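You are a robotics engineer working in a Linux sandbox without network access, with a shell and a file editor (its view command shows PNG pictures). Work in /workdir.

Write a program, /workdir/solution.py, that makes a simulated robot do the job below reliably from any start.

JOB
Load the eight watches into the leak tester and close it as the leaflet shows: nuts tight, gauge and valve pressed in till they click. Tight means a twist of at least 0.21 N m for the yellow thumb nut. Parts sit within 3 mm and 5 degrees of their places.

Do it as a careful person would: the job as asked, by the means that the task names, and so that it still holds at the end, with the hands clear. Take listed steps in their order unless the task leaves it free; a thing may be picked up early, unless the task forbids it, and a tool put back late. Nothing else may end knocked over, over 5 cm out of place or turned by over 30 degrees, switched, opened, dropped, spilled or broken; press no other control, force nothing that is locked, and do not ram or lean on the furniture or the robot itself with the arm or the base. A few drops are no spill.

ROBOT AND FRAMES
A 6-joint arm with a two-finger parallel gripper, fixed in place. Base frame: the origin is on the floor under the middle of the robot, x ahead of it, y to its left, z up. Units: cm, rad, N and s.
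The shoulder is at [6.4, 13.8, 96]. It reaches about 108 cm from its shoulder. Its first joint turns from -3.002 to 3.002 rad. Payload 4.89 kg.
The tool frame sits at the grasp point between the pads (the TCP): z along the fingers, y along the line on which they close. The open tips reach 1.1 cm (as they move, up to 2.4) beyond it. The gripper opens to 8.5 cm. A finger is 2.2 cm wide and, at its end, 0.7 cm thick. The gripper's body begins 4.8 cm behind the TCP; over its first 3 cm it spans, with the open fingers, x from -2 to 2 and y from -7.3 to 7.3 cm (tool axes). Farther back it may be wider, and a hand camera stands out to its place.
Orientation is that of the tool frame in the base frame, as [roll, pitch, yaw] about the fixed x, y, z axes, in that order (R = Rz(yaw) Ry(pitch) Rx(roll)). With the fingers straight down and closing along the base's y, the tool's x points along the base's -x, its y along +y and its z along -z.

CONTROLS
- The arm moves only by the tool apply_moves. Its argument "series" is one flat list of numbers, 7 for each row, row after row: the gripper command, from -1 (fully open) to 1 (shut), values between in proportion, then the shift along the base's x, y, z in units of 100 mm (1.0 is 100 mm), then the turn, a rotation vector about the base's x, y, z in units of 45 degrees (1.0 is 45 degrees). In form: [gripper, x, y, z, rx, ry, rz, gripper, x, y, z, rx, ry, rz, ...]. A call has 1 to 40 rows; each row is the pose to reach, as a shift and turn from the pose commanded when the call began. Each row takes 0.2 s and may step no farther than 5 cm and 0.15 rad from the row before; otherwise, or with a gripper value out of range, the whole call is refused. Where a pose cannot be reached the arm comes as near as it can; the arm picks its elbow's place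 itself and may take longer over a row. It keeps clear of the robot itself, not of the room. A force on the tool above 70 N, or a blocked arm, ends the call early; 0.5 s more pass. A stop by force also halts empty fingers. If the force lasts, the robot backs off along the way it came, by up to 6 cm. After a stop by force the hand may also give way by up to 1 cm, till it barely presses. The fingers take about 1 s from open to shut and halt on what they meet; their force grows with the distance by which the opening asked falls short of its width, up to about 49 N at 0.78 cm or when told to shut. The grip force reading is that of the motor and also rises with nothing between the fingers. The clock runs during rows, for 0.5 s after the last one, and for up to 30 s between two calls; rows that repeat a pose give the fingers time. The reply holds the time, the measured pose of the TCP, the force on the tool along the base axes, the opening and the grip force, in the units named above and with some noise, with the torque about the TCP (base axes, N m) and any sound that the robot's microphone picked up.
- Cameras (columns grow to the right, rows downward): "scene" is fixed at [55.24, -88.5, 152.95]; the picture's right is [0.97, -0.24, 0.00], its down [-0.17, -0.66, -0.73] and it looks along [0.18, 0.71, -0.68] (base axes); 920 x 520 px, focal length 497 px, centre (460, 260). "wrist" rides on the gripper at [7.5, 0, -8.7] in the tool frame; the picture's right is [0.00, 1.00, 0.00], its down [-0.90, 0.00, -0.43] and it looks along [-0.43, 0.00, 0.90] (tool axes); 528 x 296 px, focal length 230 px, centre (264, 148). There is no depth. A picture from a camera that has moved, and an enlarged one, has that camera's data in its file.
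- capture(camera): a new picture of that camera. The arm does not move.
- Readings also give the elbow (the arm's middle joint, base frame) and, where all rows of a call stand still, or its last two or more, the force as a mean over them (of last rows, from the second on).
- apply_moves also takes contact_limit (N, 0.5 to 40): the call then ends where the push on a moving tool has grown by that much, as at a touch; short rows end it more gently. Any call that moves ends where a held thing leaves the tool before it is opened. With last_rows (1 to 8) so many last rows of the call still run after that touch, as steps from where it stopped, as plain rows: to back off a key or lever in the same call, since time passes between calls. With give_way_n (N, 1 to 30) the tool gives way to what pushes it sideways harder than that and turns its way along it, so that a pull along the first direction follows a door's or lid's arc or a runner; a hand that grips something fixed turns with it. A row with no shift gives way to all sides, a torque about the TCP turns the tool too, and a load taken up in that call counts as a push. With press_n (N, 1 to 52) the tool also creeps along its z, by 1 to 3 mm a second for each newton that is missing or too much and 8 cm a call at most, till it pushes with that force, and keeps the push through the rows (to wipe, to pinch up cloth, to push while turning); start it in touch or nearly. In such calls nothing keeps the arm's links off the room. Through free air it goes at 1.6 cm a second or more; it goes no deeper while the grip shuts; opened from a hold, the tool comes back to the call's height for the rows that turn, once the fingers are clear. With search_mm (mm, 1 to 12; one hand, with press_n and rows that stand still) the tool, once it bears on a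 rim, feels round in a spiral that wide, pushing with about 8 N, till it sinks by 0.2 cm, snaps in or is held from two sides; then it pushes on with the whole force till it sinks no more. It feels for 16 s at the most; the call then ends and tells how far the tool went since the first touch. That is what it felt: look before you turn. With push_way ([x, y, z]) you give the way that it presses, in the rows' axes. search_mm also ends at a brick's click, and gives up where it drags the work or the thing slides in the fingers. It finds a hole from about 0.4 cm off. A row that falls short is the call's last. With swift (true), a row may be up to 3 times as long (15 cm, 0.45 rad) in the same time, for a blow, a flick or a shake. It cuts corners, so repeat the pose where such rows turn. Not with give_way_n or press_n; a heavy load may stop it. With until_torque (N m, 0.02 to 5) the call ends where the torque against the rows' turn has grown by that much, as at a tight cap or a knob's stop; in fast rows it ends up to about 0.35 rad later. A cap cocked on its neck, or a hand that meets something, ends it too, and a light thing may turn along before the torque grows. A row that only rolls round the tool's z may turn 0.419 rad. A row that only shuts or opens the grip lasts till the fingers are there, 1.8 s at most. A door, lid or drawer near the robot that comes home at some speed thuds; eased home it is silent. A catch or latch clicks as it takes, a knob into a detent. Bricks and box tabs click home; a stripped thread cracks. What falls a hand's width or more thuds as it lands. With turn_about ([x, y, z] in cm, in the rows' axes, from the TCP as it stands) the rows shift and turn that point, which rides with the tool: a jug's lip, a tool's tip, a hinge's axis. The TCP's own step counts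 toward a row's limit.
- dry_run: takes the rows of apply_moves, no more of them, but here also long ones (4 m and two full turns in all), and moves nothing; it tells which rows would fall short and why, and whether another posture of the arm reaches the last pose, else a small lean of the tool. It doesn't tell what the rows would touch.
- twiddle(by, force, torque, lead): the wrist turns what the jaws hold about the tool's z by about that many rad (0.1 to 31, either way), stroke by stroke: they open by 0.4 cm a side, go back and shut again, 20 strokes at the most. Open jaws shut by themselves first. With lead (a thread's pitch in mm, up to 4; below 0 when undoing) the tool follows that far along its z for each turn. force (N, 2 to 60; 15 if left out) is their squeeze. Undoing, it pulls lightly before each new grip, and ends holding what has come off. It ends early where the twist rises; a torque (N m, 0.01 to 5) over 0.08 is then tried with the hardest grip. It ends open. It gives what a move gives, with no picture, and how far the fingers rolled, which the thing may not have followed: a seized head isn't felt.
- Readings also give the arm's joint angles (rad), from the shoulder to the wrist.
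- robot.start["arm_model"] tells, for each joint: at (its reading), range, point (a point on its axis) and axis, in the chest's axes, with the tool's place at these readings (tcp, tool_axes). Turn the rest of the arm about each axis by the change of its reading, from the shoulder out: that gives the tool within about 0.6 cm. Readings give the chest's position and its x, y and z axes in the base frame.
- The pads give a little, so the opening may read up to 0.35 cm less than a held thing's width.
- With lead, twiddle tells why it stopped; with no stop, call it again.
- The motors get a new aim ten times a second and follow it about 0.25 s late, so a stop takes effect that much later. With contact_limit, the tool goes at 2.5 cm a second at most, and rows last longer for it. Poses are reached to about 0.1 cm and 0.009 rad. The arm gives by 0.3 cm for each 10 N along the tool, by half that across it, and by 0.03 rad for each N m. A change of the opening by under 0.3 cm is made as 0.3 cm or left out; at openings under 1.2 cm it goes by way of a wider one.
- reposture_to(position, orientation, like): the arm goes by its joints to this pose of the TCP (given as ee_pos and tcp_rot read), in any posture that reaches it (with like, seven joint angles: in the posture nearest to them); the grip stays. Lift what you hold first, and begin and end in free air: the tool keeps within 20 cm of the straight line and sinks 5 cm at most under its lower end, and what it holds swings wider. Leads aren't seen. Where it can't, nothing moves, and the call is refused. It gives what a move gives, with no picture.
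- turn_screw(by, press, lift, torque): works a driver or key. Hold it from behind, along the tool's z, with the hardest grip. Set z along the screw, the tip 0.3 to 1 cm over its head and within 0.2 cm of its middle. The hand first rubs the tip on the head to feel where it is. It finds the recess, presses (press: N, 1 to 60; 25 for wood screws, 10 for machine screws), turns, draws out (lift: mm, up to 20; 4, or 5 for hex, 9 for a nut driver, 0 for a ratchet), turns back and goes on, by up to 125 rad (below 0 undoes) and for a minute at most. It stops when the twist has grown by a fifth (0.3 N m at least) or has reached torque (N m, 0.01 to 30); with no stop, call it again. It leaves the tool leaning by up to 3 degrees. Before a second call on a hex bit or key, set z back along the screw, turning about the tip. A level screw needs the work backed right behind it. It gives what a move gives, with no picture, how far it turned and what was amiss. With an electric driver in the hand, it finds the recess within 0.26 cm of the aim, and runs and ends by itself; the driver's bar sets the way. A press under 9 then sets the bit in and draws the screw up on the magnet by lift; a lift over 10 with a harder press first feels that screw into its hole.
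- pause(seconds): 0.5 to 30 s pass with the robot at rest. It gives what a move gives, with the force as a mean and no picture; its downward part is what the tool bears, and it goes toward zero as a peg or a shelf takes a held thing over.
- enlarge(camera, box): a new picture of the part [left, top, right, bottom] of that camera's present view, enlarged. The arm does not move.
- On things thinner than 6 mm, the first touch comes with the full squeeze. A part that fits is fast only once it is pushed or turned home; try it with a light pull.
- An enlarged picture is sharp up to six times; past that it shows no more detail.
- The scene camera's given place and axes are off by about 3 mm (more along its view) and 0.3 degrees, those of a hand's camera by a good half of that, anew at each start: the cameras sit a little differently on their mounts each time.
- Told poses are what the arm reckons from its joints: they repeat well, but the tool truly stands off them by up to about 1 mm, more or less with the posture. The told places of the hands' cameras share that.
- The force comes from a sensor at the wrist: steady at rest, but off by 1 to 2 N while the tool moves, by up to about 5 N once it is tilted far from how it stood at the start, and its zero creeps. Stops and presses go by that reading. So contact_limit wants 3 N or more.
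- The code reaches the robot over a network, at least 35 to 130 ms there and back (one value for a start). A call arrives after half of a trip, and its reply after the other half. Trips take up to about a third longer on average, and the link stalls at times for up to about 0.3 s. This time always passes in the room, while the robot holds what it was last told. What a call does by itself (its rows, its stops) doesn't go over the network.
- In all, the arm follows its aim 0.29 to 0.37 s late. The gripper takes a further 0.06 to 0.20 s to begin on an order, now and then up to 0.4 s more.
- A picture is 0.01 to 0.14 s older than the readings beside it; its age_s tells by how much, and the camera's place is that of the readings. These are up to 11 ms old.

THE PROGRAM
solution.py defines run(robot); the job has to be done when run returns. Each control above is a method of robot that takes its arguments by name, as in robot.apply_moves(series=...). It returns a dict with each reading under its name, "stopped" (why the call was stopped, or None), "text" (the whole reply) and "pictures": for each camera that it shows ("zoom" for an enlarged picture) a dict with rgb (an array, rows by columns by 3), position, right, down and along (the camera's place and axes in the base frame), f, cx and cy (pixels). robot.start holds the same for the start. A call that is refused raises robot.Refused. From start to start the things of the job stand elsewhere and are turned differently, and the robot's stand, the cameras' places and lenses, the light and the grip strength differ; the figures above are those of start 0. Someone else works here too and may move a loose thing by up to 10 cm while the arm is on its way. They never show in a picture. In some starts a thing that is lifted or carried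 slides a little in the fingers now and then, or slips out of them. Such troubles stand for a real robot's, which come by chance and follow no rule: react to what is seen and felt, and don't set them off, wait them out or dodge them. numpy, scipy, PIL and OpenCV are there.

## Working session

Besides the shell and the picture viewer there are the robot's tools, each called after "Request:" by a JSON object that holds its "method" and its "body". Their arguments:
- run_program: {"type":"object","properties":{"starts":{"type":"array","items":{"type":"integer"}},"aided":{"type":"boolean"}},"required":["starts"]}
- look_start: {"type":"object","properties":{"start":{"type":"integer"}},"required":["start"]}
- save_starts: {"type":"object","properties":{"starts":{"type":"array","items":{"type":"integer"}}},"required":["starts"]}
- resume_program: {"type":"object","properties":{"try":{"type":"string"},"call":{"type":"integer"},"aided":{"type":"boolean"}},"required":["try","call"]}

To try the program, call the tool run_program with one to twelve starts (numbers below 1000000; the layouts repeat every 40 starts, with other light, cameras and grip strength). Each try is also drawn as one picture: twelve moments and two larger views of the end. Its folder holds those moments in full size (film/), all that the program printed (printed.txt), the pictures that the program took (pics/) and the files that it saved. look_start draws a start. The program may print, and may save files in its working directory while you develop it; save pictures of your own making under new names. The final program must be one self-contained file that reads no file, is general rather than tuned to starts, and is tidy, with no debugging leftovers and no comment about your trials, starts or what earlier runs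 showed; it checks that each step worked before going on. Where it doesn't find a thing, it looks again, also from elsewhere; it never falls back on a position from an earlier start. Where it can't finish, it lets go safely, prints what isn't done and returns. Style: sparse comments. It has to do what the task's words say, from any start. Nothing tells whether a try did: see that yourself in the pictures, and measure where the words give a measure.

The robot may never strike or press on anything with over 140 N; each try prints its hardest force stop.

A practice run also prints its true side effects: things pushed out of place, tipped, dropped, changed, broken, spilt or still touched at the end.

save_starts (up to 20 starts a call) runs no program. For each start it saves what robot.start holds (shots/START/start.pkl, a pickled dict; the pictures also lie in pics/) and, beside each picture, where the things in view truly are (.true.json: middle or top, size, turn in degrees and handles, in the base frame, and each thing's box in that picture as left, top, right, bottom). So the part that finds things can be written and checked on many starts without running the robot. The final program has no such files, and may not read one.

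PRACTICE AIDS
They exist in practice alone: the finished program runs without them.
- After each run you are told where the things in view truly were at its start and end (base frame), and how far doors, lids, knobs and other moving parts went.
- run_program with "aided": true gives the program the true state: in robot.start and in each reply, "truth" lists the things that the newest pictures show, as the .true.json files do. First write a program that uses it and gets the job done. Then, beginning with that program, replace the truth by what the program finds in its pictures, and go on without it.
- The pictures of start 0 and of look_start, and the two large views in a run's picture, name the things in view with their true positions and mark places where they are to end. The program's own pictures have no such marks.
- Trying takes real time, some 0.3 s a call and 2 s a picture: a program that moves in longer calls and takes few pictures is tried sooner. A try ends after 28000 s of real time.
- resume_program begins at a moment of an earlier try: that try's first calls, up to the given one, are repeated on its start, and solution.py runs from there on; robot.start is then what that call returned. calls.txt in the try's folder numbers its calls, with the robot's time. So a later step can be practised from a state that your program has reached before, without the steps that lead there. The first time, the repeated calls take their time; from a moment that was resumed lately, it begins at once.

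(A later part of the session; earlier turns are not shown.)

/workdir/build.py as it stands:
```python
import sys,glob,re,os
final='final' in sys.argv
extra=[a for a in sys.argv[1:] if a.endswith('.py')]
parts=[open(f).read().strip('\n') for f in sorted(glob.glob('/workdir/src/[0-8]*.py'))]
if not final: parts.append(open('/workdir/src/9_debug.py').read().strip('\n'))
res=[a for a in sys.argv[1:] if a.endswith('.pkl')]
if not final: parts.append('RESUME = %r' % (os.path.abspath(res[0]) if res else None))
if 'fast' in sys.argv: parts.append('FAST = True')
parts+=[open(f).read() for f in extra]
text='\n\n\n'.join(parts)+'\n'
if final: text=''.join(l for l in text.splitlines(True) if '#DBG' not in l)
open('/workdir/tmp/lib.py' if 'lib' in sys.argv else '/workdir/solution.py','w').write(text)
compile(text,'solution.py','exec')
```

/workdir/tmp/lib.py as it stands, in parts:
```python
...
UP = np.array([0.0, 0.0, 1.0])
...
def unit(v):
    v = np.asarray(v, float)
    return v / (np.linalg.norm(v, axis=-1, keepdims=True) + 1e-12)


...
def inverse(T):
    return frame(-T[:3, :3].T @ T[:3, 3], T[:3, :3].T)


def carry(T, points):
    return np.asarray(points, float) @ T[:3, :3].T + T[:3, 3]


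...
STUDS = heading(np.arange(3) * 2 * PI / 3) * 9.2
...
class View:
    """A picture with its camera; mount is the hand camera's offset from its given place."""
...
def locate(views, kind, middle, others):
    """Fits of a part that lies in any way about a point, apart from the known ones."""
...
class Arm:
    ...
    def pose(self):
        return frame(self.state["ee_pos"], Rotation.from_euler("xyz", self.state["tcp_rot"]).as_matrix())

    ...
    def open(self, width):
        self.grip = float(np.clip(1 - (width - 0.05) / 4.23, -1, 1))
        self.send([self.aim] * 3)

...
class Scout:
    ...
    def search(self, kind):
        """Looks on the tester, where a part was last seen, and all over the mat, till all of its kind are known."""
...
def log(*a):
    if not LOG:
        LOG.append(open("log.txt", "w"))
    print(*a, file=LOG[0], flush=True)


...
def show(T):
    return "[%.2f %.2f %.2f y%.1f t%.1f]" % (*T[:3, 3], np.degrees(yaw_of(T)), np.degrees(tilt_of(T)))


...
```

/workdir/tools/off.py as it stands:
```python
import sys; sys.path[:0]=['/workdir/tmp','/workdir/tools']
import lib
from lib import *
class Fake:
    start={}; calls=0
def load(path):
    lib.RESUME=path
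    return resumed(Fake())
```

```bash
cd /workdir && grep -v "^  move" runs/046_start22/log.txt | cut -c1-170 | grep -n -E "SEARCH|INSPECT|forget|DOUBT|BARRED|SETBACK|SLIP|STUCK|map|gain|spacer|nut" | head -70
```

```text
2:gain [1.01069226 1.01756771 0.97174003] [1.01343705 1.01320794 0.97437904] [254.83299946 254.89062365 265.04798759]
6:map [81.01 -13.48 73.98 y0.0 t0.0] 159.49684 
12:   nut[79.99 -30.91 73.98 y4.1 t0.0] s0.96 c1.00 n105 r1.26 
13:   nut[73.59 -68.34 73.98 y20.3 t0.0] s0.95 c1.00 n102 r1.25 
14:   nut[75.90 -43.95 73.99 y23.3 t0.1] s0.84 c1.00 n89 r1.14 
50:forget gauge[71.51 -26.47 74.30 y-112.9 t50.3] s0.39 c1.00 n140
89:===== lower spacer call 145 time 270.5 cpu 18
90:SEARCH spacer 2
92:INSPECT [ 81.  -13.5  79.2] 3 spacer[79.87 -14.49 76.88 y-11.2 t4.6] s0.37 c0.00 n123 TRUTH []
93:INSPECT [60.3  0.3 74.9] 1 spacer[60.29 0.49 75.24 y-0.1 t179.6] s0.99 c1.00 n270 TRUTH []
94:INSPECT [90.2 -1.6 76.6] 2 spacer[91.32 -2.74 79.02 y-12.2 t68.9] s0.22 c0.00 n203 TRUTH []
95:INSPECT [90.8  2.  74.9] 5 spacer[91.09 -1.05 82.83 y-32.3 t99.1] s0.27 c0.00 n105 TRUTH []
96:INSPECT [89.  -0.4 82. ] 1 spacer[89.31 -0.73 81.93 y-18.7 t65.5] s0.24 c0.00 n201 TRUTH []
97:INSPECT [93.   9.9 75. ] 5 spacer[87.10 8.56 80.80 y-2.7 t11.4] s0.00 c0.00 n0 TRUTH []
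98:INSPECT [85.2 28.7 74.9] 1 spacer[86.47 30.19 75.20 y12.5 t77.1] s0.47 c0.00 n200 TRUTH []
99:INSPECT [61.4 17.6 75. ] 1 spacer[61.51 17.67 75.22 y-0.0 t179.5] s0.98 c1.00 n268 TRUTH []
101:plan spacer[61.50 17.68 73.98 y-0.0 t0.0] s0.98 c1.00 n268 final tool [61.50 17.68 76.63 y180.0 t180.0] cost 0.41 0.8 goal [81.01 -13.48 78.38 y-15.0 t0.0]
102:close spacer[61.51 17.66 73.99 y-0.0 t0.1] s1.00 c0.95 n88 was [61.50 17.68 73.98 y-0.0 t0.0]
104:gripped spacer[61.50 17.68 73.97 y0.2 t0.2] s0.98 c0.95 n65 free [0.00 0.00 -0.01 y-0.0 t0.0] in tool [0.02 0.03 0.00 y-0.2 t0.0]
105:in hand spacer[81.05 -13.47 83.11 y-14.8 t0.3] s0.98 c0.95 n65 same 0.98 of 0.98 change [0.00 0.00 -0.01 y-0.0 t0.1] 
107:placed spacer[81.03 -13.50 78.37 y-15.0 t0.8] s0.98 c1.00 n65 [0.03 -0.01 -0.01 y-0.0 t0.8]
169:===== upper spacer call 373 time 759.6 cpu 65
171:plan spacer[60.28 0.49 73.98 y-0.1 t0.0] s0.99 c1.00 n270 final tool [60.28 0.49 76.63 y179.9 t180.0] cost 0.41 0.8 goal [81.01 -13.48 81.18 y-15.0 t0.0]
172:close spacer[60.30 0.47 73.99 y-0.1 t0.1] s1.00 c0.95 n88 was [60.28 0.49 73.98 y-0.1 t0.0]
174:gripped spacer[60.28 0.54 73.97 y-0.3 t0.1] s0.99 c1.00 n70 free [0.01 0.00 -0.01 y-0.0 t0.1] in tool [-0.00 0.04 0.02 y0.5 t0.3]
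175:in hand spacer[81.05 -13.43 83.35 y-14.9 t0.5] s0.99 c0.95 n70 same 0.99 of 0.99 change [0.01 -0.00 -0.00 y0.0 t0.1] 
177:placed spacer[81.01 -13.52 81.19 y-15.0 t0.2] s0.99 c1.00 n76 [0.01 -0.03 0.00 y-0.0 t0.2]
199:===== nuts call 435 time 861.4 cpu 70
201:plan nut[79.97 -30.88 74.00 y3.9 t0.1] s0.96 c1.00 n105 final tool [79.96 -30.88 76.92 y132.5 t179.9] cost 0.43 0.8 goal [90.21 -13.48 84.64 y25.7 t0.0]
202:close nut[80.00 -30.94 74.00 y4.1 t0.1] s1.00 c1.00 n100 was [79.97 -30.88 74.00 y3.9 t0.1]
204:gripped nut[80.02 -30.91 74.00 y4.4 t0.1] s1.00 c1.00 n97 free [0.00 -0.00 -0.00 y-0.0 t0.1] in tool [0.04 0.02 0.00 y-0.3 t0.3]
205:in hand nut[90.22 -13.46 86.84 y25.6 t0.1] s0.96 c1.00 n96 same 0.96 of 1.00 change [0.00 0.00 -0.00 y0.1 t0.2] 
210:placed nut[90.22 -13.51 83.97 y41.8 t0.4] s0.93 c1.00 n102 [-0.00 -0.04 -0.02 y16.0 t0.4]
212:plan nut[75.88 -44.02 74.00 y23.4 t0.1] s0.84 c1.00 n89 final tool [75.88 -44.03 76.91 y126.3 t179.9] cost 0.42 0.8 goal [76.40 -5.52 84.64 y51.5 t0.0]
213:close nut[75.90 -44.08 74.01 y23.2 t0.1] s0.93 c1.00 n105 was [75.88 -44.02 74.00 y23.4 t0.1]
215:gripped nut[75.92 -44.04 74.01 y22.9 t0.1] s0.94 c1.00 n99 free [0.00 -0.00 -0.00 y0.1 t0.2] in tool [0.02 0.04 0.04 y0.1 t0.2]
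216:in hand nut[76.36 -5.55 86.84 y51.4 t0.1] s0.97 c1.00 n99 same 0.97 of 0.94 change [0.01 -0.02 -0.02 y0.0 t0.0] 
221:placed nut[76.42 -5.57 83.93 y53.8 t0.3] s0.97 c1.00 n103 [-0.03 -0.05 -0.05 y2.3 t0.3]
223:plan nut[73.59 -68.35 74.00 y20.4 t0.1] s0.95 c1.00 n102 RELAY tool [73.42 -68.10 76.73 y123.3 t162.8] cost 0.89 0.8 goal [66.00 -60.00 73.98 y20.4 t0.0]
224:close nut[73.59 -68.44 74.00 y20.1 t0.1] s0.92 c1.00 n109 was [73.58 -68.42 74.00 y20.3 t0.1]
226:gripped nut[73.59 -68.41 74.00 y20.2 t0.1] s0.92 c1.00 n106 free [0.00 0.01 0.00 y0.0 t0.1] in tool [0.04 0.04 -0.04 y-0.1 t0.2]
227:in hand nut[66.01 -60.05 87.28 y20.4 t0.4] s0.93 c1.00 n106 same 0.92 of 0.92 change [0.01 -0.02 -0.03 y0.0 t0.3] 
230:plan nut[66.00 -60.00 73.98 y20.4 t0.0] s0.00 c0.00 n0 final tool [66.00 -60.00 76.90 y123.3 t180.0] cost 0.40 0.8 goal [76.41 -21.45 84.64 y51.5 t0.0]
231:close nut[65.99 -59.99 73.99 y20.5 t0.1] s0.93 c1.00 n105 was [65.97 -59.98 73.99 y20.7 t0.0]
233:gripped nut[66.03 -59.94 74.01 y21.5 t0.2] s0.89 c1.00 n100 free [-0.02 -0.01 0.00 y-0.3 t0.7] in tool [0.08 0.04 -0.03 y-1.0 t0.1]
234:in hand nut[76.37 -21.52 86.82 y51.4 t0.8] s0.92 c1.00 n100 same 0.91 of 0.89 change [0.00 -0.00 -0.01 y0.1 t0.0] 
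239:placed nut[76.34 -21.48 83.92 y72.0 t0.3] s0.96 c1.00 n102 [-0.06 0.04 -0.06 y20.6 t0.3]
241:tightened True nut[90.19 -13.53 83.83 y44.5 t0.5] s0.92 c1.00 n102 [-0.03 -0.04 -0.06 y18.8 t0.5]
243:tightened True nut[76.44 -5.54 83.87 y64.4 t0.2] s0.93 c1.00 n102 [0.01 -0.04 -0.01 y12.9 t0.2]
245:tightened True nut[76.40 -21.48 83.87 y53.4 t0.3] s0.90 c1.00 n105 [-0.03 -0.00 -0.01 y1.9 t0.3]
247:tightened True nut[76.44 -5.56 83.88 y57.7 t0.2] s0.92 c1.00 n103 [-0.00 -0.06 0.00 y6.3 t0.2]
249:tightened True nut[76.44 -21.47 83.88 y102.1 t0.3] s0.92 c1.00 n105 [0.00 -0.03 -0.00 y50.6 t0.3]
251:tightened True nut[90.21 -13.51 83.89 y44.9 t0.2] s0.88 c1.00 n105 [-0.01 -0.04 0.00 y19.2 t0.2]
263:INSPECT [ 71.2 -22.   77.9] 1 valve[71.18 -21.99 76.04 y60.0 t0.7] s0.90 c1.00 n269 TRUTH []
```

```bash
cd /workdir && ls runs/045_start23/pics | grep png | awk -F_ '$1>=170 && $1<=300' | tr '\n' ' '; echo; sed -n 160,260p runs/045_start23/calls.txt | tr '\n' ';' | cut -c1-3000; cat tools/mont.py; cat runs/045_start23/pics/223_zoom.json
```

```text
171_zoom.png 175_zoom.png 178_zoom.png 183_zoom.png 185_zoom.png 189_wrist.png 191_zoom.png 195_zoom.png 198_zoom.png 203_zoom.png 205_zoom.png 209_wrist.png 211_zoom.png 212_zoom.png 216_zoom.png 217_zoom.png 221_zoom.png 223_zoom.png 226_zoom.png 231_zoom.png 235_zoom.png 238_zoom.png 242_zoom.png 247_zoom.png 251_zoom.png 254_zoom.png 258_zoom.png 261_zoom.png 265_zoom.png 269_zoom.png 271_zoom.png 274_zoom.png 278_zoom.png 281_zoom.png 284_zoom.png 288_zoom.png 292_zoom.png 294_zoom.png 296_zoom.png 298_zoom.png 
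160 306.1 s apply_moves;161 308.2 s apply_moves;162 310.1 s apply_moves;163 310.2 s enlarge;164 315.0 s apply_moves;165 315.2 s enlarge;166 316.4 s apply_moves;167 319.7 s apply_moves;168 321.3 s apply_moves;169 323.1 s apply_moves;170 323.2 s enlarge;171 326.8 s apply_moves;172 326.9 s enlarge;173 331.4 s apply_moves;174 332.9 s apply_moves;175 333.1 s capture;176 338.4 s apply_moves;177 338.5 s enlarge;178 338.7 s enlarge;179 339.7 s apply_moves;180 341.8 s apply_moves;181 343.7 s apply_moves;182 343.9 s enlarge;183 344.1 s enlarge;184 348.3 s apply_moves;185 352.2 s apply_moves;186 352.3 s enlarge;187 356.6 s apply_moves;188 356.7 s enlarge;189 361.1 s apply_moves;190 363.1 s apply_moves;191 363.2 s enlarge;192 367.9 s apply_moves;193 372.0 s apply_moves;194 374.9 s apply_moves;195 375.1 s enlarge;196 409.4 s apply_moves;197 411.3 s apply_moves;198 411.4 s enlarge;199 415.9 s apply_moves;200 417.9 s apply_moves;201 418.0 s enlarge;202 422.6 s apply_moves;203 426.8 s apply_moves;204 429.7 s apply_moves;205 429.8 s enlarge;206 464.1 s apply_moves;207 468.3 s apply_moves;208 471.0 s apply_moves;209 471.1 s enlarge;210 475.9 s apply_moves;211 480.0 s apply_moves;212 481.3 s apply_moves;213 481.4 s enlarge;214 486.5 s apply_moves;215 488.4 s apply_moves;216 488.6 s enlarge;217 521.3 s apply_moves;218 521.5 s enlarge;219 525.9 s apply_moves;220 527.8 s apply_moves;221 528.0 s enlarge;222 532.6 s apply_moves;223 536.7 s apply_moves;224 539.6 s apply_moves;225 539.8 s enlarge;226 574.1 s apply_moves;227 576.0 s apply_moves;228 576.1 s enlarge;229 578.9 s apply_moves;230 579.0 s enlarge;231 583.6 s apply_moves;232 585.5 s apply_moves;233 585.7 s enlarge;234 590.3 s apply_moves;235 594.7 s apply_moves;236 596.0 s apply_moves;237 596.2 s enlarge;238 630.7 s apply_moves;239 630.9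 s enlarge;240 635.3 s apply_moves;241 637.2 s apply_moves;242 637.3 s enlarge;243 642.0 s apply_moves;244 646.1 s apply_moves;245 649.0 s apply_moves;246 649.1 s enlarge;247 673.2 s apply_moves;248 675.1 s apply_moves;249 675.3 s enlarge;250 679.2 s apply_moves;251 679.4 s enlarge;252 683.1 s apply_moves;253 683.3 s enlarge;254 685.9 s apply_moves;255 686.0 s enlarge;256 690.6 s apply_moves;257 692.5 s apply_moves;258 692.7 s enlarge;259 697.2 s apply_moves;260 701.4 s apply_moves;
import sys,cv2,numpy as np
def mont(out,ims,cols):
    h=max(i.shape[0] for i in ims); w=max(i.shape[1] for i in ims)
    ims=[cv2.copyMakeBorder(i,0,h-i.shape[0],0,w-i.shape[1],0) for i in ims]
    while len(ims)%cols: ims.append(ims[0]*0)
    cv2.imwrite(out,np.vstack([np.hstack(ims[i:i+cols]) for i in range(0,len(ims),cols)]))
if __name__=='__main__':
    ims=[]
    for f in sys.argv[3:]:
        i=cv2.imread(f); cv2.putText(i,f.split('/')[-1][:-4],(3,14),0,0.45,(0,255,255),1); ims.append(i)
    mont(sys.argv[1],ims,int(sys.argv[2]))
{"position": [48.32, 3.79, 106.16], "right": [0.0022, 1.0, 0.0019], "down": [0.7018, -0.0029, 0.7124], "along": [0.7124, -0.0002, -0.7018], "f": 451.4, "cx": 268.1, "cy": 242.2, "age_s": 0.029}
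```

```bash
cd /workdir && P=runs/045_start23/pics; python3 tools/mont.py tmp/a.png 3 $P/{205,221,223,226,231,235,238,242,247}_zoom.png; for i in 205 221 223 226 231 235 238 242 247; do cat $P/${i}_zoom.json | cut -c1-60; echo; done
```

```text
{"position": [65.85, 3.1, 115.97], "right": [0.9975, 0.0712,

{"position": [65.84, 3.05, 115.97], "right": [0.9976, 0.0695

{"position": [48.32, 3.79, 106.16], "right": [0.0022, 1.0, 0

{"position": [76.86, -8.13, 106.2], "right": [-0.7085, -0.70

{"position": [76.89, 15.5, 106.14], "right": [0.7082, -0.706

{"position": [45.35, 5.56, 105.11], "right": [-0.0024, 1.0, 

{"position": [73.88, -6.33, 105.01], "right": [-0.7093, -0.7

{"position": [73.97, 17.31, 105.07], "right": [0.7087, -0.70

{"position": [84.98, -10.37, 103.94], "right": [-0.7091, -0.
```

View /workdir/tmp/a.png

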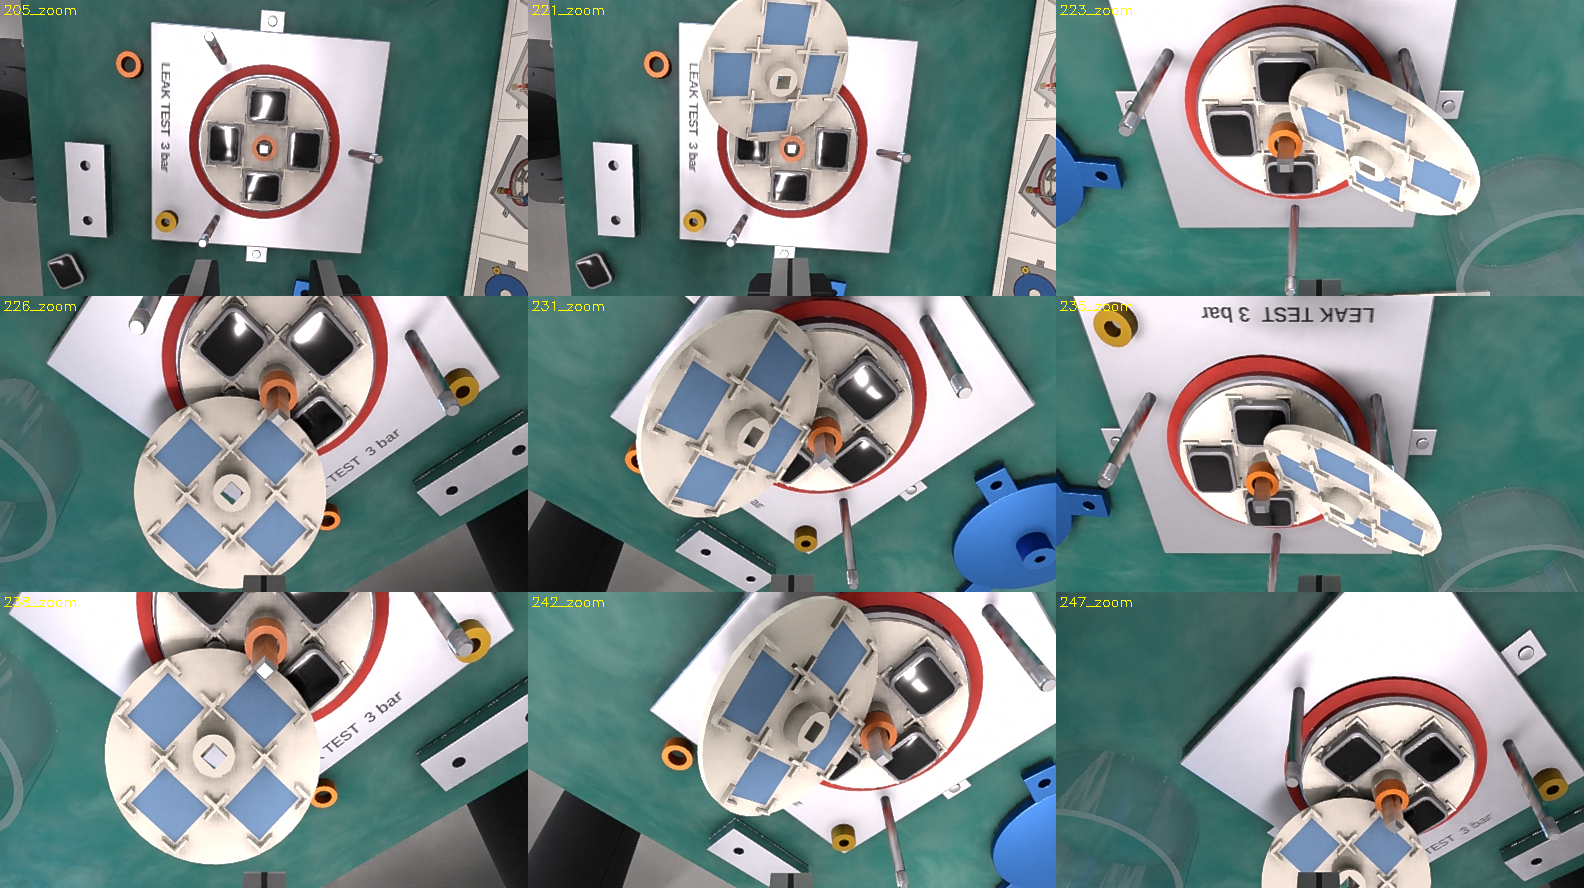

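```bash
cd /workdir && grep "=====" runs/046_start23/log.txt; grep -n "calibration" runs/046_start23/log.txt | cut -c1-200; python3 build.py lib; cat > tmp/t30.py <<'EOF'
import sys,glob,json,time; sys.path[:0]=['/workdir/tools']
from off import *
import re
txt=open('runs/046_start23/log.txt').read()
c=int(re.search(r'upper disc call (\d+)',txt).group(1))
job=load('runs/046_start23/c%03d.pkl'%c)
hand,bench=job.hand,job.bench
def V(n):
    p=json.load(open('runs/045_start23/pics/%03d_zoom.json'%n)); p['rgb']=cv2.imread('runs/045_start23/pics/%03d_zoom.png'%n)[...,::-1]
    v=View(p,hand.mount,hand.gain,None,0.0,hand.level)
    v.tool=v.given@inverse(hand.lens)
    return v
if __name__=='__main__':
  for ns in ((223,226,231),(235,238,242)):
    views=[V(n) for n in ns]
    # where the views meet
    A=[];b=[]
    for v in views:
        d=unit(v.pose[:3,:3]@np.append((v.size/2-v.centre)/v.f,1)); M=np.eye(3)-np.outer(d,d); A.append(M); b.append(M@v.eye)
    pt=np.linalg.lstsq(np.vstack(A),np.concatenate(b),rcond=None)[0]
    print('point',pt)
    for m in (pt,pt+UP*2.5,pt+UP*4.5):
        t=time.time()
        fits=locate(views,'disc',m,bench.tester)
        print(np.round(m,1),sorted(fits,key=lambda f:-f.evidence)[:2],[np.round(f.middle,1) for f in sorted(fits,key=lambda f:-f.evidence)[:1]],time.time()-t)
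EOF
python3 tmp/t30.py
```

```text
===== ring call 32 time 58.8 cpu 9
===== lower disc call 53 time 99.5 cpu 10
===== lower watches call 75 time 137.6 cpu 12
===== lower spacer call 153 time 286.7 cpu 19
===== upper disc call 171 time 319.7 cpu 21
===== upper watches call 193 time 354.6 cpu 23
===== upper spacer call 309 time 578.6 cpu 36
===== barrel call 327 time 610.5 cpu 37
===== lid call 345 time 647.5 cpu 39
===== nuts call 373 time 681.6 cpu 41
===== valve call 479 time 1375.2 cpu 49
===== gauge call 502 time 1421.8 cpu 51
12:calibration [ 0.1539  0.1682  0.1458  0.0005  0.003   0.0013  0.2082  0.3448 -0.0101
point [65.04678621  3.71718224 81.36509239]
[65.   3.7 81.4] [disc[61.29 4.06 83.27 y92.5 t74.2] s0.22 c0.75 n250, disc[61.17 4.09 83.19 y100.8 t72.8] s0.25 c0.62 n252] [array([60.6,  3.8, 83.5])] 9.294080972671509
[65.   3.7 83.9] [disc[61.28 4.05 83.29 y92.3 t74.1] s0.21 c0.73 n250, disc[61.31 4.08 83.24 y93.0 t74.7] s0.22 c0.69 n248] [array([60.6,  3.8, 83.5])] 9.535533666610718
[65.   3.7 85.9] [disc[61.41 4.20 82.95 y96.5 t78.7] s0.27 c0.75 n241, disc[61.29 4.06 83.28 y92.4 t74.2] s0.23 c0.75 n251] [array([60.7,  3.9, 83.1])] 9.785931587219238
point [62.09819036  5.51547584 80.24674186]
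[62.1  5.5 80.2] [disc[58.36 6.48 82.27 y19.6 t69.2] s0.23 c0.75 n257, disc[59.47 2.53 80.93 y79.5 t71.2] s0.24 c0.69 n256] [array([57.6,  6.6, 82.6])] 9.39586615562439
[62.1  5.5 82.7] [disc[60.39 2.58 82.23 y47.7 t66.0] s0.23 c0.88 n271, disc[59.54 2.26 80.27 y55.5 t69.0] s0.26 c0.62 n260] [array([59.8,  2.2, 82.6])] 10.107125520706177
[62.1  5.5 84.7] [disc[60.83 2.41 82.02 y54.8 t70.7] s0.24 c0.75 n258, disc[60.78 2.31 82.00 y39.6 t69.5] s0.22 c0.88 n259] [array([60.1,  2.2, 82.3])] 9.046807765960693
```

```bash
cd /workdir && cat > tmp/t31.py <<'EOF'
import sys; sys.path[:0]=['/workdir/tmp']
from t30 import *
views=[V(n) for n in (223,226,231)]
def tri(uvs):
    A=[];b=[]
    for v,uv in zip(views,uvs):
        d=unit(v.pose[:3,:3]@np.append((np.array(uv)-v.centre)/v.f,1)); M=np.eye(3)-np.outer(d,d); A.append(M); b.append(M@v.eye)
    x,res=np.linalg.lstsq(np.vstack(A),np.concatenate(b),rcond=None)[:2]
    return x,res
hub,res=tri([(312,170),(231,196),(224,141)]); print(hub,res)
fits=locate(views,'disc',hub-UP*0.8,bench.tester)
fits.sort(key=lambda f:-f.evidence); print(fits[:4], fits[0].middle)
import pickle; pickle.dump(fits[0].pose,open('tmp/disc23.pkl','wb'))
print(show(bench.base), carry(bench.base,STUDS))
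EOF
python3 tmp/t31.py
```

```text
[65.00614417  6.71495102 83.73054877] [0.01449072]
[disc[61.26 2.30 81.92 y49.1 t73.5] s0.24 c0.81 n243, disc[61.25 2.48 81.94 y69.8 t73.4] s0.22 c0.88 n245, disc[61.55 2.42 83.69 y18.2 t73.3] s0.22 c0.88 n251, disc[68.55 9.01 80.06 y95.4 t74.2] s0.20 c0.88 n330] [60.5375035   2.04091766 82.14694295]
[65.97 1.49 73.99 y-0.1 t0.0] [[75.17016392  1.47608567 73.98970973]
 [61.38570802  9.4703821  73.98970973]
 [61.35467217 -6.4644551  73.98970973]]
```

```bash
cd /workdir && sed -n 1,140p src/1_shapes.py
```

```text
QUADRANTS = ((1, 1), (-1, 1), (-1, -1), (1, -1))


class Shape:
    """A part's edges, round sides, solid cores and colours, with z up from its foot."""

    def __init__(self, radius, height, period=None):
        self.radius, self.height, self.period = radius, height, period
        self.edges = np.zeros((0, 4, 3))
        self.rods, self.cores, self.paint, self.pieces = [], [], [], []
        self.cloud, self.hull, self.skin = np.zeros((0, 3)), np.zeros((0, 3)), None

    def add(self, P, T, face, other):
        rows = np.stack(np.broadcast_arrays(P, unit(T), unit(face), unit(other)), 1)
        self.edges = np.concatenate([self.edges, rows])

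    def outline(self, P, T, kind):
        """Adds a counter-clockwise, level curve; kind tells which faces meet in it."""
        out = np.cross(T, UP)
        faces = {"top": (UP, out), "hole": (UP, -out), "mark": (UP, UP), "bottom": (-UP, out),
                 "foot": (out, out), "inner": (-out, -out), "under": (-UP, -out), "clear": (UP, -UP)}[kind]
        self.add(P, T, *faces)

    def circle(self, r, z, kind, at=(0, 0), n=32):
        a = (np.arange(n) + 0.5) * 2 * PI / n
        self.outline(heading(a) * r + [at[0], at[1], z], heading(a + PI / 2), kind)

    def line(self, a, b, kind, n, yaw=0.0):
        a, b = carry(frame(yaw=yaw), [a, b])
        self.outline(a + np.outer((np.arange(n) + 0.5) / n, b - a), np.tile(b - a, (n, 1)), kind)

    def box(self, hx, hy, z, kind, n, x=0.0, corner=0.0, rounded=False, yaw=0.0):
        for k, (sx, sy) in enumerate(QUADRANTS):
            mid = np.array([x + sx * (hx - corner), sy * (hy - corner), z])
            out = heading(k * PI / 2)
            span = 2 * ((hy, hx)[k % 2] - corner) * heading((k + 1) * PI / 2)
            self.line(mid + corner * out - span, mid + corner * out, kind, n, yaw)
            if rounded:
                a = (k + np.array([0.2, 0.5, 0.8])) * PI / 2
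                self.outline(mid + corner * heading(a), heading(a + PI / 2), kind)

    def rod(self, r, z0, z1, at=(0, 0), n=6, solid=True):
        self.cores.append((at[0], at[1], r, z0, z1))
        if solid:
            self.solid(heading(np.linspace(0, 2 * PI, int(11 * r) + 5))[:, :2] * r + at[:2], z0, z1)
        if n:
            self.rods.append((np.array([at[0], at[1], 0.0]), r, z0 + (z1 - z0) * np.linspace(0.1, 0.9, n)))

    def solid(self, rim, z0, z1, hollow=False):
        layers = [np.column_stack([rim, np.full(len(rim), z)]) for z in np.linspace(z0, z1, int((z1 - z0) / 0.7) + 2)]
        middle = layers[-1].mean(0)
        self.pieces.append(np.vstack([layers[0], layers[-1]]))
        self.hull = np.vstack([self.hull, self.pieces[-1][::3]])
        if not hollow:
            shares = np.arange(0.0, 1.0, 0.8 / np.linalg.norm(layers[-1] - middle, axis=1).max())
            layers += [middle + k * (layers[-1] - middle)[::max(1, int(0.9 / (k + 0.05)))] for k in shares]
        self.cloud = np.vstack([self.cloud] + layers)

    def slab(self, hx, hy, z0, z1, at=(0, 0)):
        corners = np.array([(hx, hy), (-hx, hy), (-hx, -hy), (hx, -hy), (hx, hy)]) + at
        sides = [np.linspace(a, b, int(np.linalg.norm(b - a) / 0.6) + 2)[1:] for a, b in zip(corners, corners[1:])]
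        self.solid(np.vstack(sides), z0, z1)

    def colour(self, name, r, z, n=12, start=0.0, face=1):
        """Coloured spots on a face that looks up (1), outward (0) or down (-1)."""
        out = heading(start + np.arange(n) * 2 * PI / n)
        self.paint.append((name, out * r + UP * z, out * (face == 0) + UP * face))

    def middle(self, T):
        return carry(T, UP * self.height / 2)

    def facing(self, eye):
        P, T, face, other = self.edges.transpose(1, 0, 2)
        sight = unit(eye - P)
        seen = np.maximum((sight * face).sum(1), (sight * other).sum(1)) > 0.12
        points, tangents = [P[seen]], [T[seen]]
        for centre, r, heights in self.rods:
            away = np.linalg.norm((eye - centre)[:2])
            if away > max(1.5 * r, 0.2 * abs(eye[2] - heights[0])):
                for side in (1, -1):
                    rim = centre + r * heading(bearing(eye - centre) + side * np.arccos(r / away))
                    points.append(rim + np.outer(heights, UP))
                    tangents.append(np.tile(UP, (len(heights), 1)))
        return np.concatenate(points), np.concatenate(tangents)

    def silhouette(self, eye, n=48):
        sight = unit(eye - UP * self.height / 2)
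        across = unit(np.cross(sight, [0.61, 0.78, 0.1]))
        rays = self.skin - eye
        flat = rays @ np.column_stack([across, np.cross(sight, across)]) / (rays @ sight)[:, None] * 1e3
        order = cv2.convexHull(flat.astype(np.float32), returnPoints=False)[:, 0]
        order = np.append(order, order[0])
        length = np.append(0, np.cumsum(np.linalg.norm(np.diff(flat[order], axis=0), axis=1)))
        P = np.column_stack([np.interp(np.arange(3 * n) * length[-1] / (3 * n), length, c) for c in self.skin[order].T])
        return P[1::3], unit(P[2::3] - P[::3])

    def hides(self, points, eye, grow):
        if not self.cores:
            return np.zeros(len(points), bool)
        x, y, r, z0, z1 = np.array(self.cores).T
        d = eye - points
        ox, oy, oz = points[:, :1] - x, points[:, 1:2] - y, points[:, 2:]
        a = d[:, :1] ** 2 + d[:, 1:2] ** 2 + 1e-9
        b = ox * d[:, :1] + oy * d[:, 1:2]
        root = np.sqrt(np.maximum(b * b - a * (ox * ox + oy * oy - (r + grow) ** 2), 0))
        ta, tb = (z0 - grow - oz) / (d[:, 2:] + 1e-9), (z1 + grow - oz) / (d[:, 2:] + 1e-9)
        enter = np.maximum(np.maximum((-b - root) / a, np.minimum(ta, tb)), 0)
        leave = np.minimum(np.minimum((root - b) / a, np.maximum(ta, tb)), 1)
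        return (leave > enter + 1e-6).any(1)


STUDS = heading(np.arange(3) * 2 * PI / 3) * 9.2
PORT = np.array([-9.8, -8.5, 3.0])
PLATE_TOP, BOSS_TOP, POST_TOP, STUD_TOP = 1.6, 2.8, 8.3, 11.3
POCKET, DISC_PLATE = 3.9, 0.4


def base_shape():
    s = Shape(16.0, STUD_TOP, 2 * PI)
    s.box(11.66, 10.9, 1.56, "top", 20, corner=0.5)
    s.slab(11.7, 11.0, 0, PLATE_TOP)
    for y in (-12.0, 12.0):
        s.slab(1.2, 1.1, 0, 0.6, (0, y))
    s.circle(6.51, BOSS_TOP, "top", n=64)
    s.circle(6.69, PLATE_TOP, "foot", n=64)
    s.rod(6.5, PLATE_TOP, BOSS_TOP, n=0)
    for stud in STUDS:
        s.rod(0.395, PLATE_TOP, 10.0, stud, n=10)
        s.rod(0.38, 10.0, STUD_TOP - 0.1, stud, n=0)
        s.circle(0.31, STUD_TOP, "mark", stud, n=8)
    s.circle(1.1, PORT[2], "top", PORT, n=20)
    s.circle(0.49, PORT[2], "hole", PORT, n=12)
    s.circle(1.1, PLATE_TOP, "foot", PORT, n=20)
    s.rod(1.1, PLATE_TOP, PORT[2], PORT, n=2)
    s.box(0.3, 0.3, POST_TOP, "mark", 2)
    s.box(0.49, 0.49, BOSS_TOP, "foot", 2)
    s.rod(0.49, BOSS_TOP, 8.0, n=0)
    return s
```

```bash
cd /workdir && sed -n 140,340p src/1_shapes.py
```

```text
def tube_shape(outer, inner, height, colour, n):
    s = Shape(outer, height)
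    s.circle(outer, height, "top", n=n)
    s.circle(inner, height, "hole", n=n)
    if colour:
        s.circle(outer, 0, "bottom", n=n)
        s.colour(colour, (outer + inner) / 2, height, n=n // 2)
    return s


def ring_shape():
    s = tube_shape(7.75, 6.81, 0.5, "red", 72)
    s.circle(6.81, 0, "inner", n=72)
    for a in np.arange(48) * PI / 24:
        s.rod(0.45, 0, 0.5, heading(a) * 7.28, n=0)
    return s


def barrel_shape():
    s = tube_shape(7.45, 6.84, 7.0, None, 90)
    s.circle(7.45, 0, "clear", n=40)
    s.circle(6.84, 0, "clear", n=40)
    s.rod(7.45, 0, 7.0, n=8, solid=False)
    s.solid(heading(np.arange(80) * PI / 40)[:, :2] * 7.3, 0, 7.0, hollow=True)
    s.cores, s.pieces = [], []
    return s


def spacer_shape():
    s = tube_shape(1.2, 0.77, 1.2, "orange", 32)
    s.circle(0.77, 0, "under")
    s.rod(1.2, 0, 1.2, n=6)
    s.colour("orange", 1.2, 0.6, face=0)
    return s


def disc_shape():
    s = Shape(6.4, 1.6, PI / 2)
    s.circle(6.4, 0.38, "top", n=64)
    s.circle(1.2, 1.58, "top", n=20)
    s.box(0.55, 0.55, 1.58, "hole", 4)
    s.rod(6.4, 0, 0.38, n=0)
    s.rod(1.2, 0.38, 1.58, n=2)
    for k in range(4):
        s.box(1.45, 1.75, 0.38, "mark", 6, x=POCKET, corner=0.5, yaw=k * PI / 2)
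        brackets = [(POCKET + sx * x, sy * y, 0.8)
                    for sx, sy in QUADRANTS for x, y in ((1.8, 1.5), (1.8, 2.1), (1.2, 2.1))]
        s.cloud = np.vstack([s.cloud, carry(frame(yaw=k * PI / 2), brackets)])
    for r in (4.4, 5.6):
        s.colour("cream", r, 0.38, n=4, start=PI / 4)
    return s


def watch_shape():
    s = Shape(2.3, 1.1, PI)
    s.box(1.39, 1.69, 1.06, "mark", 10, corner=0.53, rounded=True)
    arc = np.linspace(0, PI / 2, 6)
    s.skin = np.vstack([heading(arc + k * PI / 2) * (0.39 + 0.31 * np.sin(a)) + [0.94 * sx, 1.24 * sy, z]
                        for a in arc for z in (0.31 - 0.31 * np.cos(a), 0.81 + 0.31 * np.cos(a))
                        for k, (sx, sy) in enumerate(QUADRANTS)])
    for at in ((0.8, 1.1), (-0.8, 1.1), (0.8, -1.1), (-0.8, -1.1), (0.8, 0), (-0.8, 0), (0, 1.1), (0, -1.1)):
        s.rod(0.78, 0, 1.0, at, n=0, solid=False)
    s.slab(1.6, 1.9, 0, 1.1)
    s.colour("grey", 0.9, 1.06, n=6)
    s.colour("dark", 0.9, 1.06)
    s.colour("pale", 0.9, 0.0, face=-1)
    return s


def lid_shape():
    s = Shape(10.7, 3.5, 2 * PI / 3)
    a = (np.arange(72) + 0.5) * PI / 36
    a = a[abs(wrap(a, 2 * PI / 3)) > 0.2]
    s.outline(heading(a) * 7.45 + UP * 1.27, heading(a + PI / 2), "top")
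    s.circle(1.5, 3.48, "top", n=24)
    s.circle(0.49, 3.48, "hole", n=12)
    s.rod(7.45, 0.5, 1.27, n=0)
    s.rod(6.7, 0, 0.5, n=0)
    s.rod(1.5, 1.27, 3.48, n=4)
    for stud in STUDS:
        corners = [(7.6, -1.29, 1.26), (10.59, -1.29, 1.26), (10.59, 1.29, 1.26), (7.6, 1.29, 1.26)]
        for k in range(3):
            s.line(corners[k], corners[k + 1], "top", 7, yaw=bearing(stud))
        s.circle(0.49, 1.26, "hole", stud, n=14)
        s.rod(1.29, 0.5, 1.26, stud, n=0)
    s.colour("blue", 5.0, 1.27)
    s.colour("blue", 8.1, 1.27, n=3)
    return s


def nut_shape():
    s = Shape(1.52, 1.88, 2 * PI / 7)
    a = np.arange(70) * 2 * PI / 70
    P = heading(a) * (1.356 + 0.16 * np.cos(7 * a))[:, None]
    T = np.roll(P, -1, 0) - np.roll(P, 1, 0)
    s.outline(P + UP * 1.87, T, "top")
    s.outline(P[::2] + UP * 0.55, T[::2], "bottom")
    s.circle(0.43, 1.87, "hole", n=20)
    s.circle(0.43, 0, "under", n=14)
    s.circle(0.8, 0, "bottom", n=20)
    s.circle(0.8, 0.55, "foot", n=20)
    s.rod(0.8, 0, 0.55, n=3, solid=False)
    s.rod(1.25, 0.55, 1.87, n=0, solid=False)
    s.solid(heading(np.arange(20) * PI / 10)[:, :2] * 1.5, 0, 1.88)
    s.colour("gold", 0.85, 1.87)
    s.colour("gold", 1.05, 0.55, face=-1)
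    s.colour("gold", 1.25, 1.2, face=0)
    return s


def valve_shape():
    s = Shape(1.0, 3.8)
    s.rod(0.45, 0.1, 1.0, n=6)
    s.rod(0.8, 1.0, 2.6, n=10)
    s.rod(1.0, 2.6, 3.6, n=8)
    s.circle(0.42, 0.05, "bottom", n=14)
    s.circle(0.8, 1.0, "bottom", n=24)
    s.circle(1.0, 2.6, "bottom", n=28)
    s.circle(1.0, 3.6, "top", n=28)
    s.circle(0.8, 3.8, "mark", n=20)
    s.colour("red", 1.02, 3.1, face=0)
    s.colour("red", 0.4, 3.82, n=4)
    return s


def gauge_shape():
    s = Shape(2.2, 3.65)
    s.rod(0.45, 0.1, 1.0, n=6)
    s.rod(0.8, 1.0, 2.0, n=0)
    s.rod(2.19, 2.0, 3.55, n=6)
    s.circle(0.42, 0.05, "bottom", n=12)
    s.circle(2.19, 2.02, "bottom", n=40)
    s.circle(2.19, 3.55, "top", n=40)
    s.circle(1.95, 3.63, "mark", n=48)
    s.circle(0.19, 3.64, "mark", n=8)
    s.colour("grey", 1.1, 3.63)
    s.colour("brass", 0.47, 0.55, n=8, face=0)
    s.colour("brass", 0.62, 1.0, n=6, face=-1)
    return s


def block_shape():
    s = Shape(5.4, 1.8, 2 * PI)
    s.box(1.97, 4.97, 1.78, "top", 14)
    for y in (-3.2, 2.7):
        s.circle(0.54, 1.78, "hole", (0, y), n=14)
    for y in (-3.0, -1.0, 1.0, 3.0):
        s.rod(1.95, 0, 1.78, (0, y), n=0, solid=False)
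    s.slab(2.0, 5.0, 0, 1.8)
    return s


def stand_shape():
    s = Shape(7.7, 1.3)
    s.rod(7.7, 0, 1.25, n=0)
    return s


SHAPES = {"base": base_shape(), "ring": ring_shape(), "disc": disc_shape(), "watch": watch_shape(),
          "spacer": spacer_shape(), "barrel": barrel_shape(), "lid": lid_shape(), "nut": nut_shape(),
          "valve": valve_shape(), "gauge": gauge_shape(), "block": block_shape(), "stand": stand_shape()}
LARGE, SMALL = ("ring", "disc", "lid", "block", "barrel"), ("nut", "spacer", "valve", "gauge", "watch")
# The height at which a small part is widest.
WAISTS = {"nut": 1.2, "spacer": 0.6, "valve": 3.1, "gauge": 2.8, "watch": 0.55}


def overturned(kind, T, height=None):
    return T @ about(UP * (height or SHAPES[kind].height / 2), [PI, 0, 0])


def displacement(kind, A, B):
    """The farthest that a point of a part moves between two poses; a round part may spin freely."""
    shape = SHAPES[kind]
    if shape.period is None:
        ends = [np.zeros(3), UP * shape.height]
        tipping = shape.radius * np.linalg.norm((A - B)[:3, 2])
        return max(np.linalg.norm(carry(A, ends) - carry(B, ends), axis=1).max(), tipping)
    return np.linalg.norm(carry(A, shape.hull) - carry(B, shape.hull), axis=1).max()


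def tip_reach(width):
    return np.sqrt(32.5 - (width / 2 - 0.6) ** 2) - 3.27


@lru_cache(maxsize=None)
def hand_boxes(width):
    w, tip = width / 2, tip_reach(width)
    wide = 6.3 + 0.12 * width
    finger = [((-1.1, w, tip - 3.8), (1.1, w + 0.72, tip)),
              ((-0.8, w + 0.7, tip - 3.8), (0.8, w + 1.4, tip - 0.55)),
              ((-1.45, max(w - 0.5, 0), tip - 6.3), (1.45, w + 3.0, tip - 3.8)),
              ((-1.9, 0.5, -9.8), (1.9, wide, tip - 6.3))]
    other = [((lo[0], -hi[1], lo[2]), (hi[0], -lo[1], hi[2])) for lo, hi in finger]
    body = [((-2.0, -2.0, -9.8), (2.0, 2.0, -4.8)), ((-3.8, -3.8, -20.0), (3.8, 3.8, -9.8)),
            ((5.7, -1.4, -12.0), (9.4, 1.4, -8.2)), ((-5.8, -5.8, -30.0), (5.8, 5.8, -19.0))]
    return np.array(finger + other + body)


def box_corners(box):
    return np.array([(x, y, z) for x in box[:, 0] for y in box[:, 1] for z in box[:, 2]])
```

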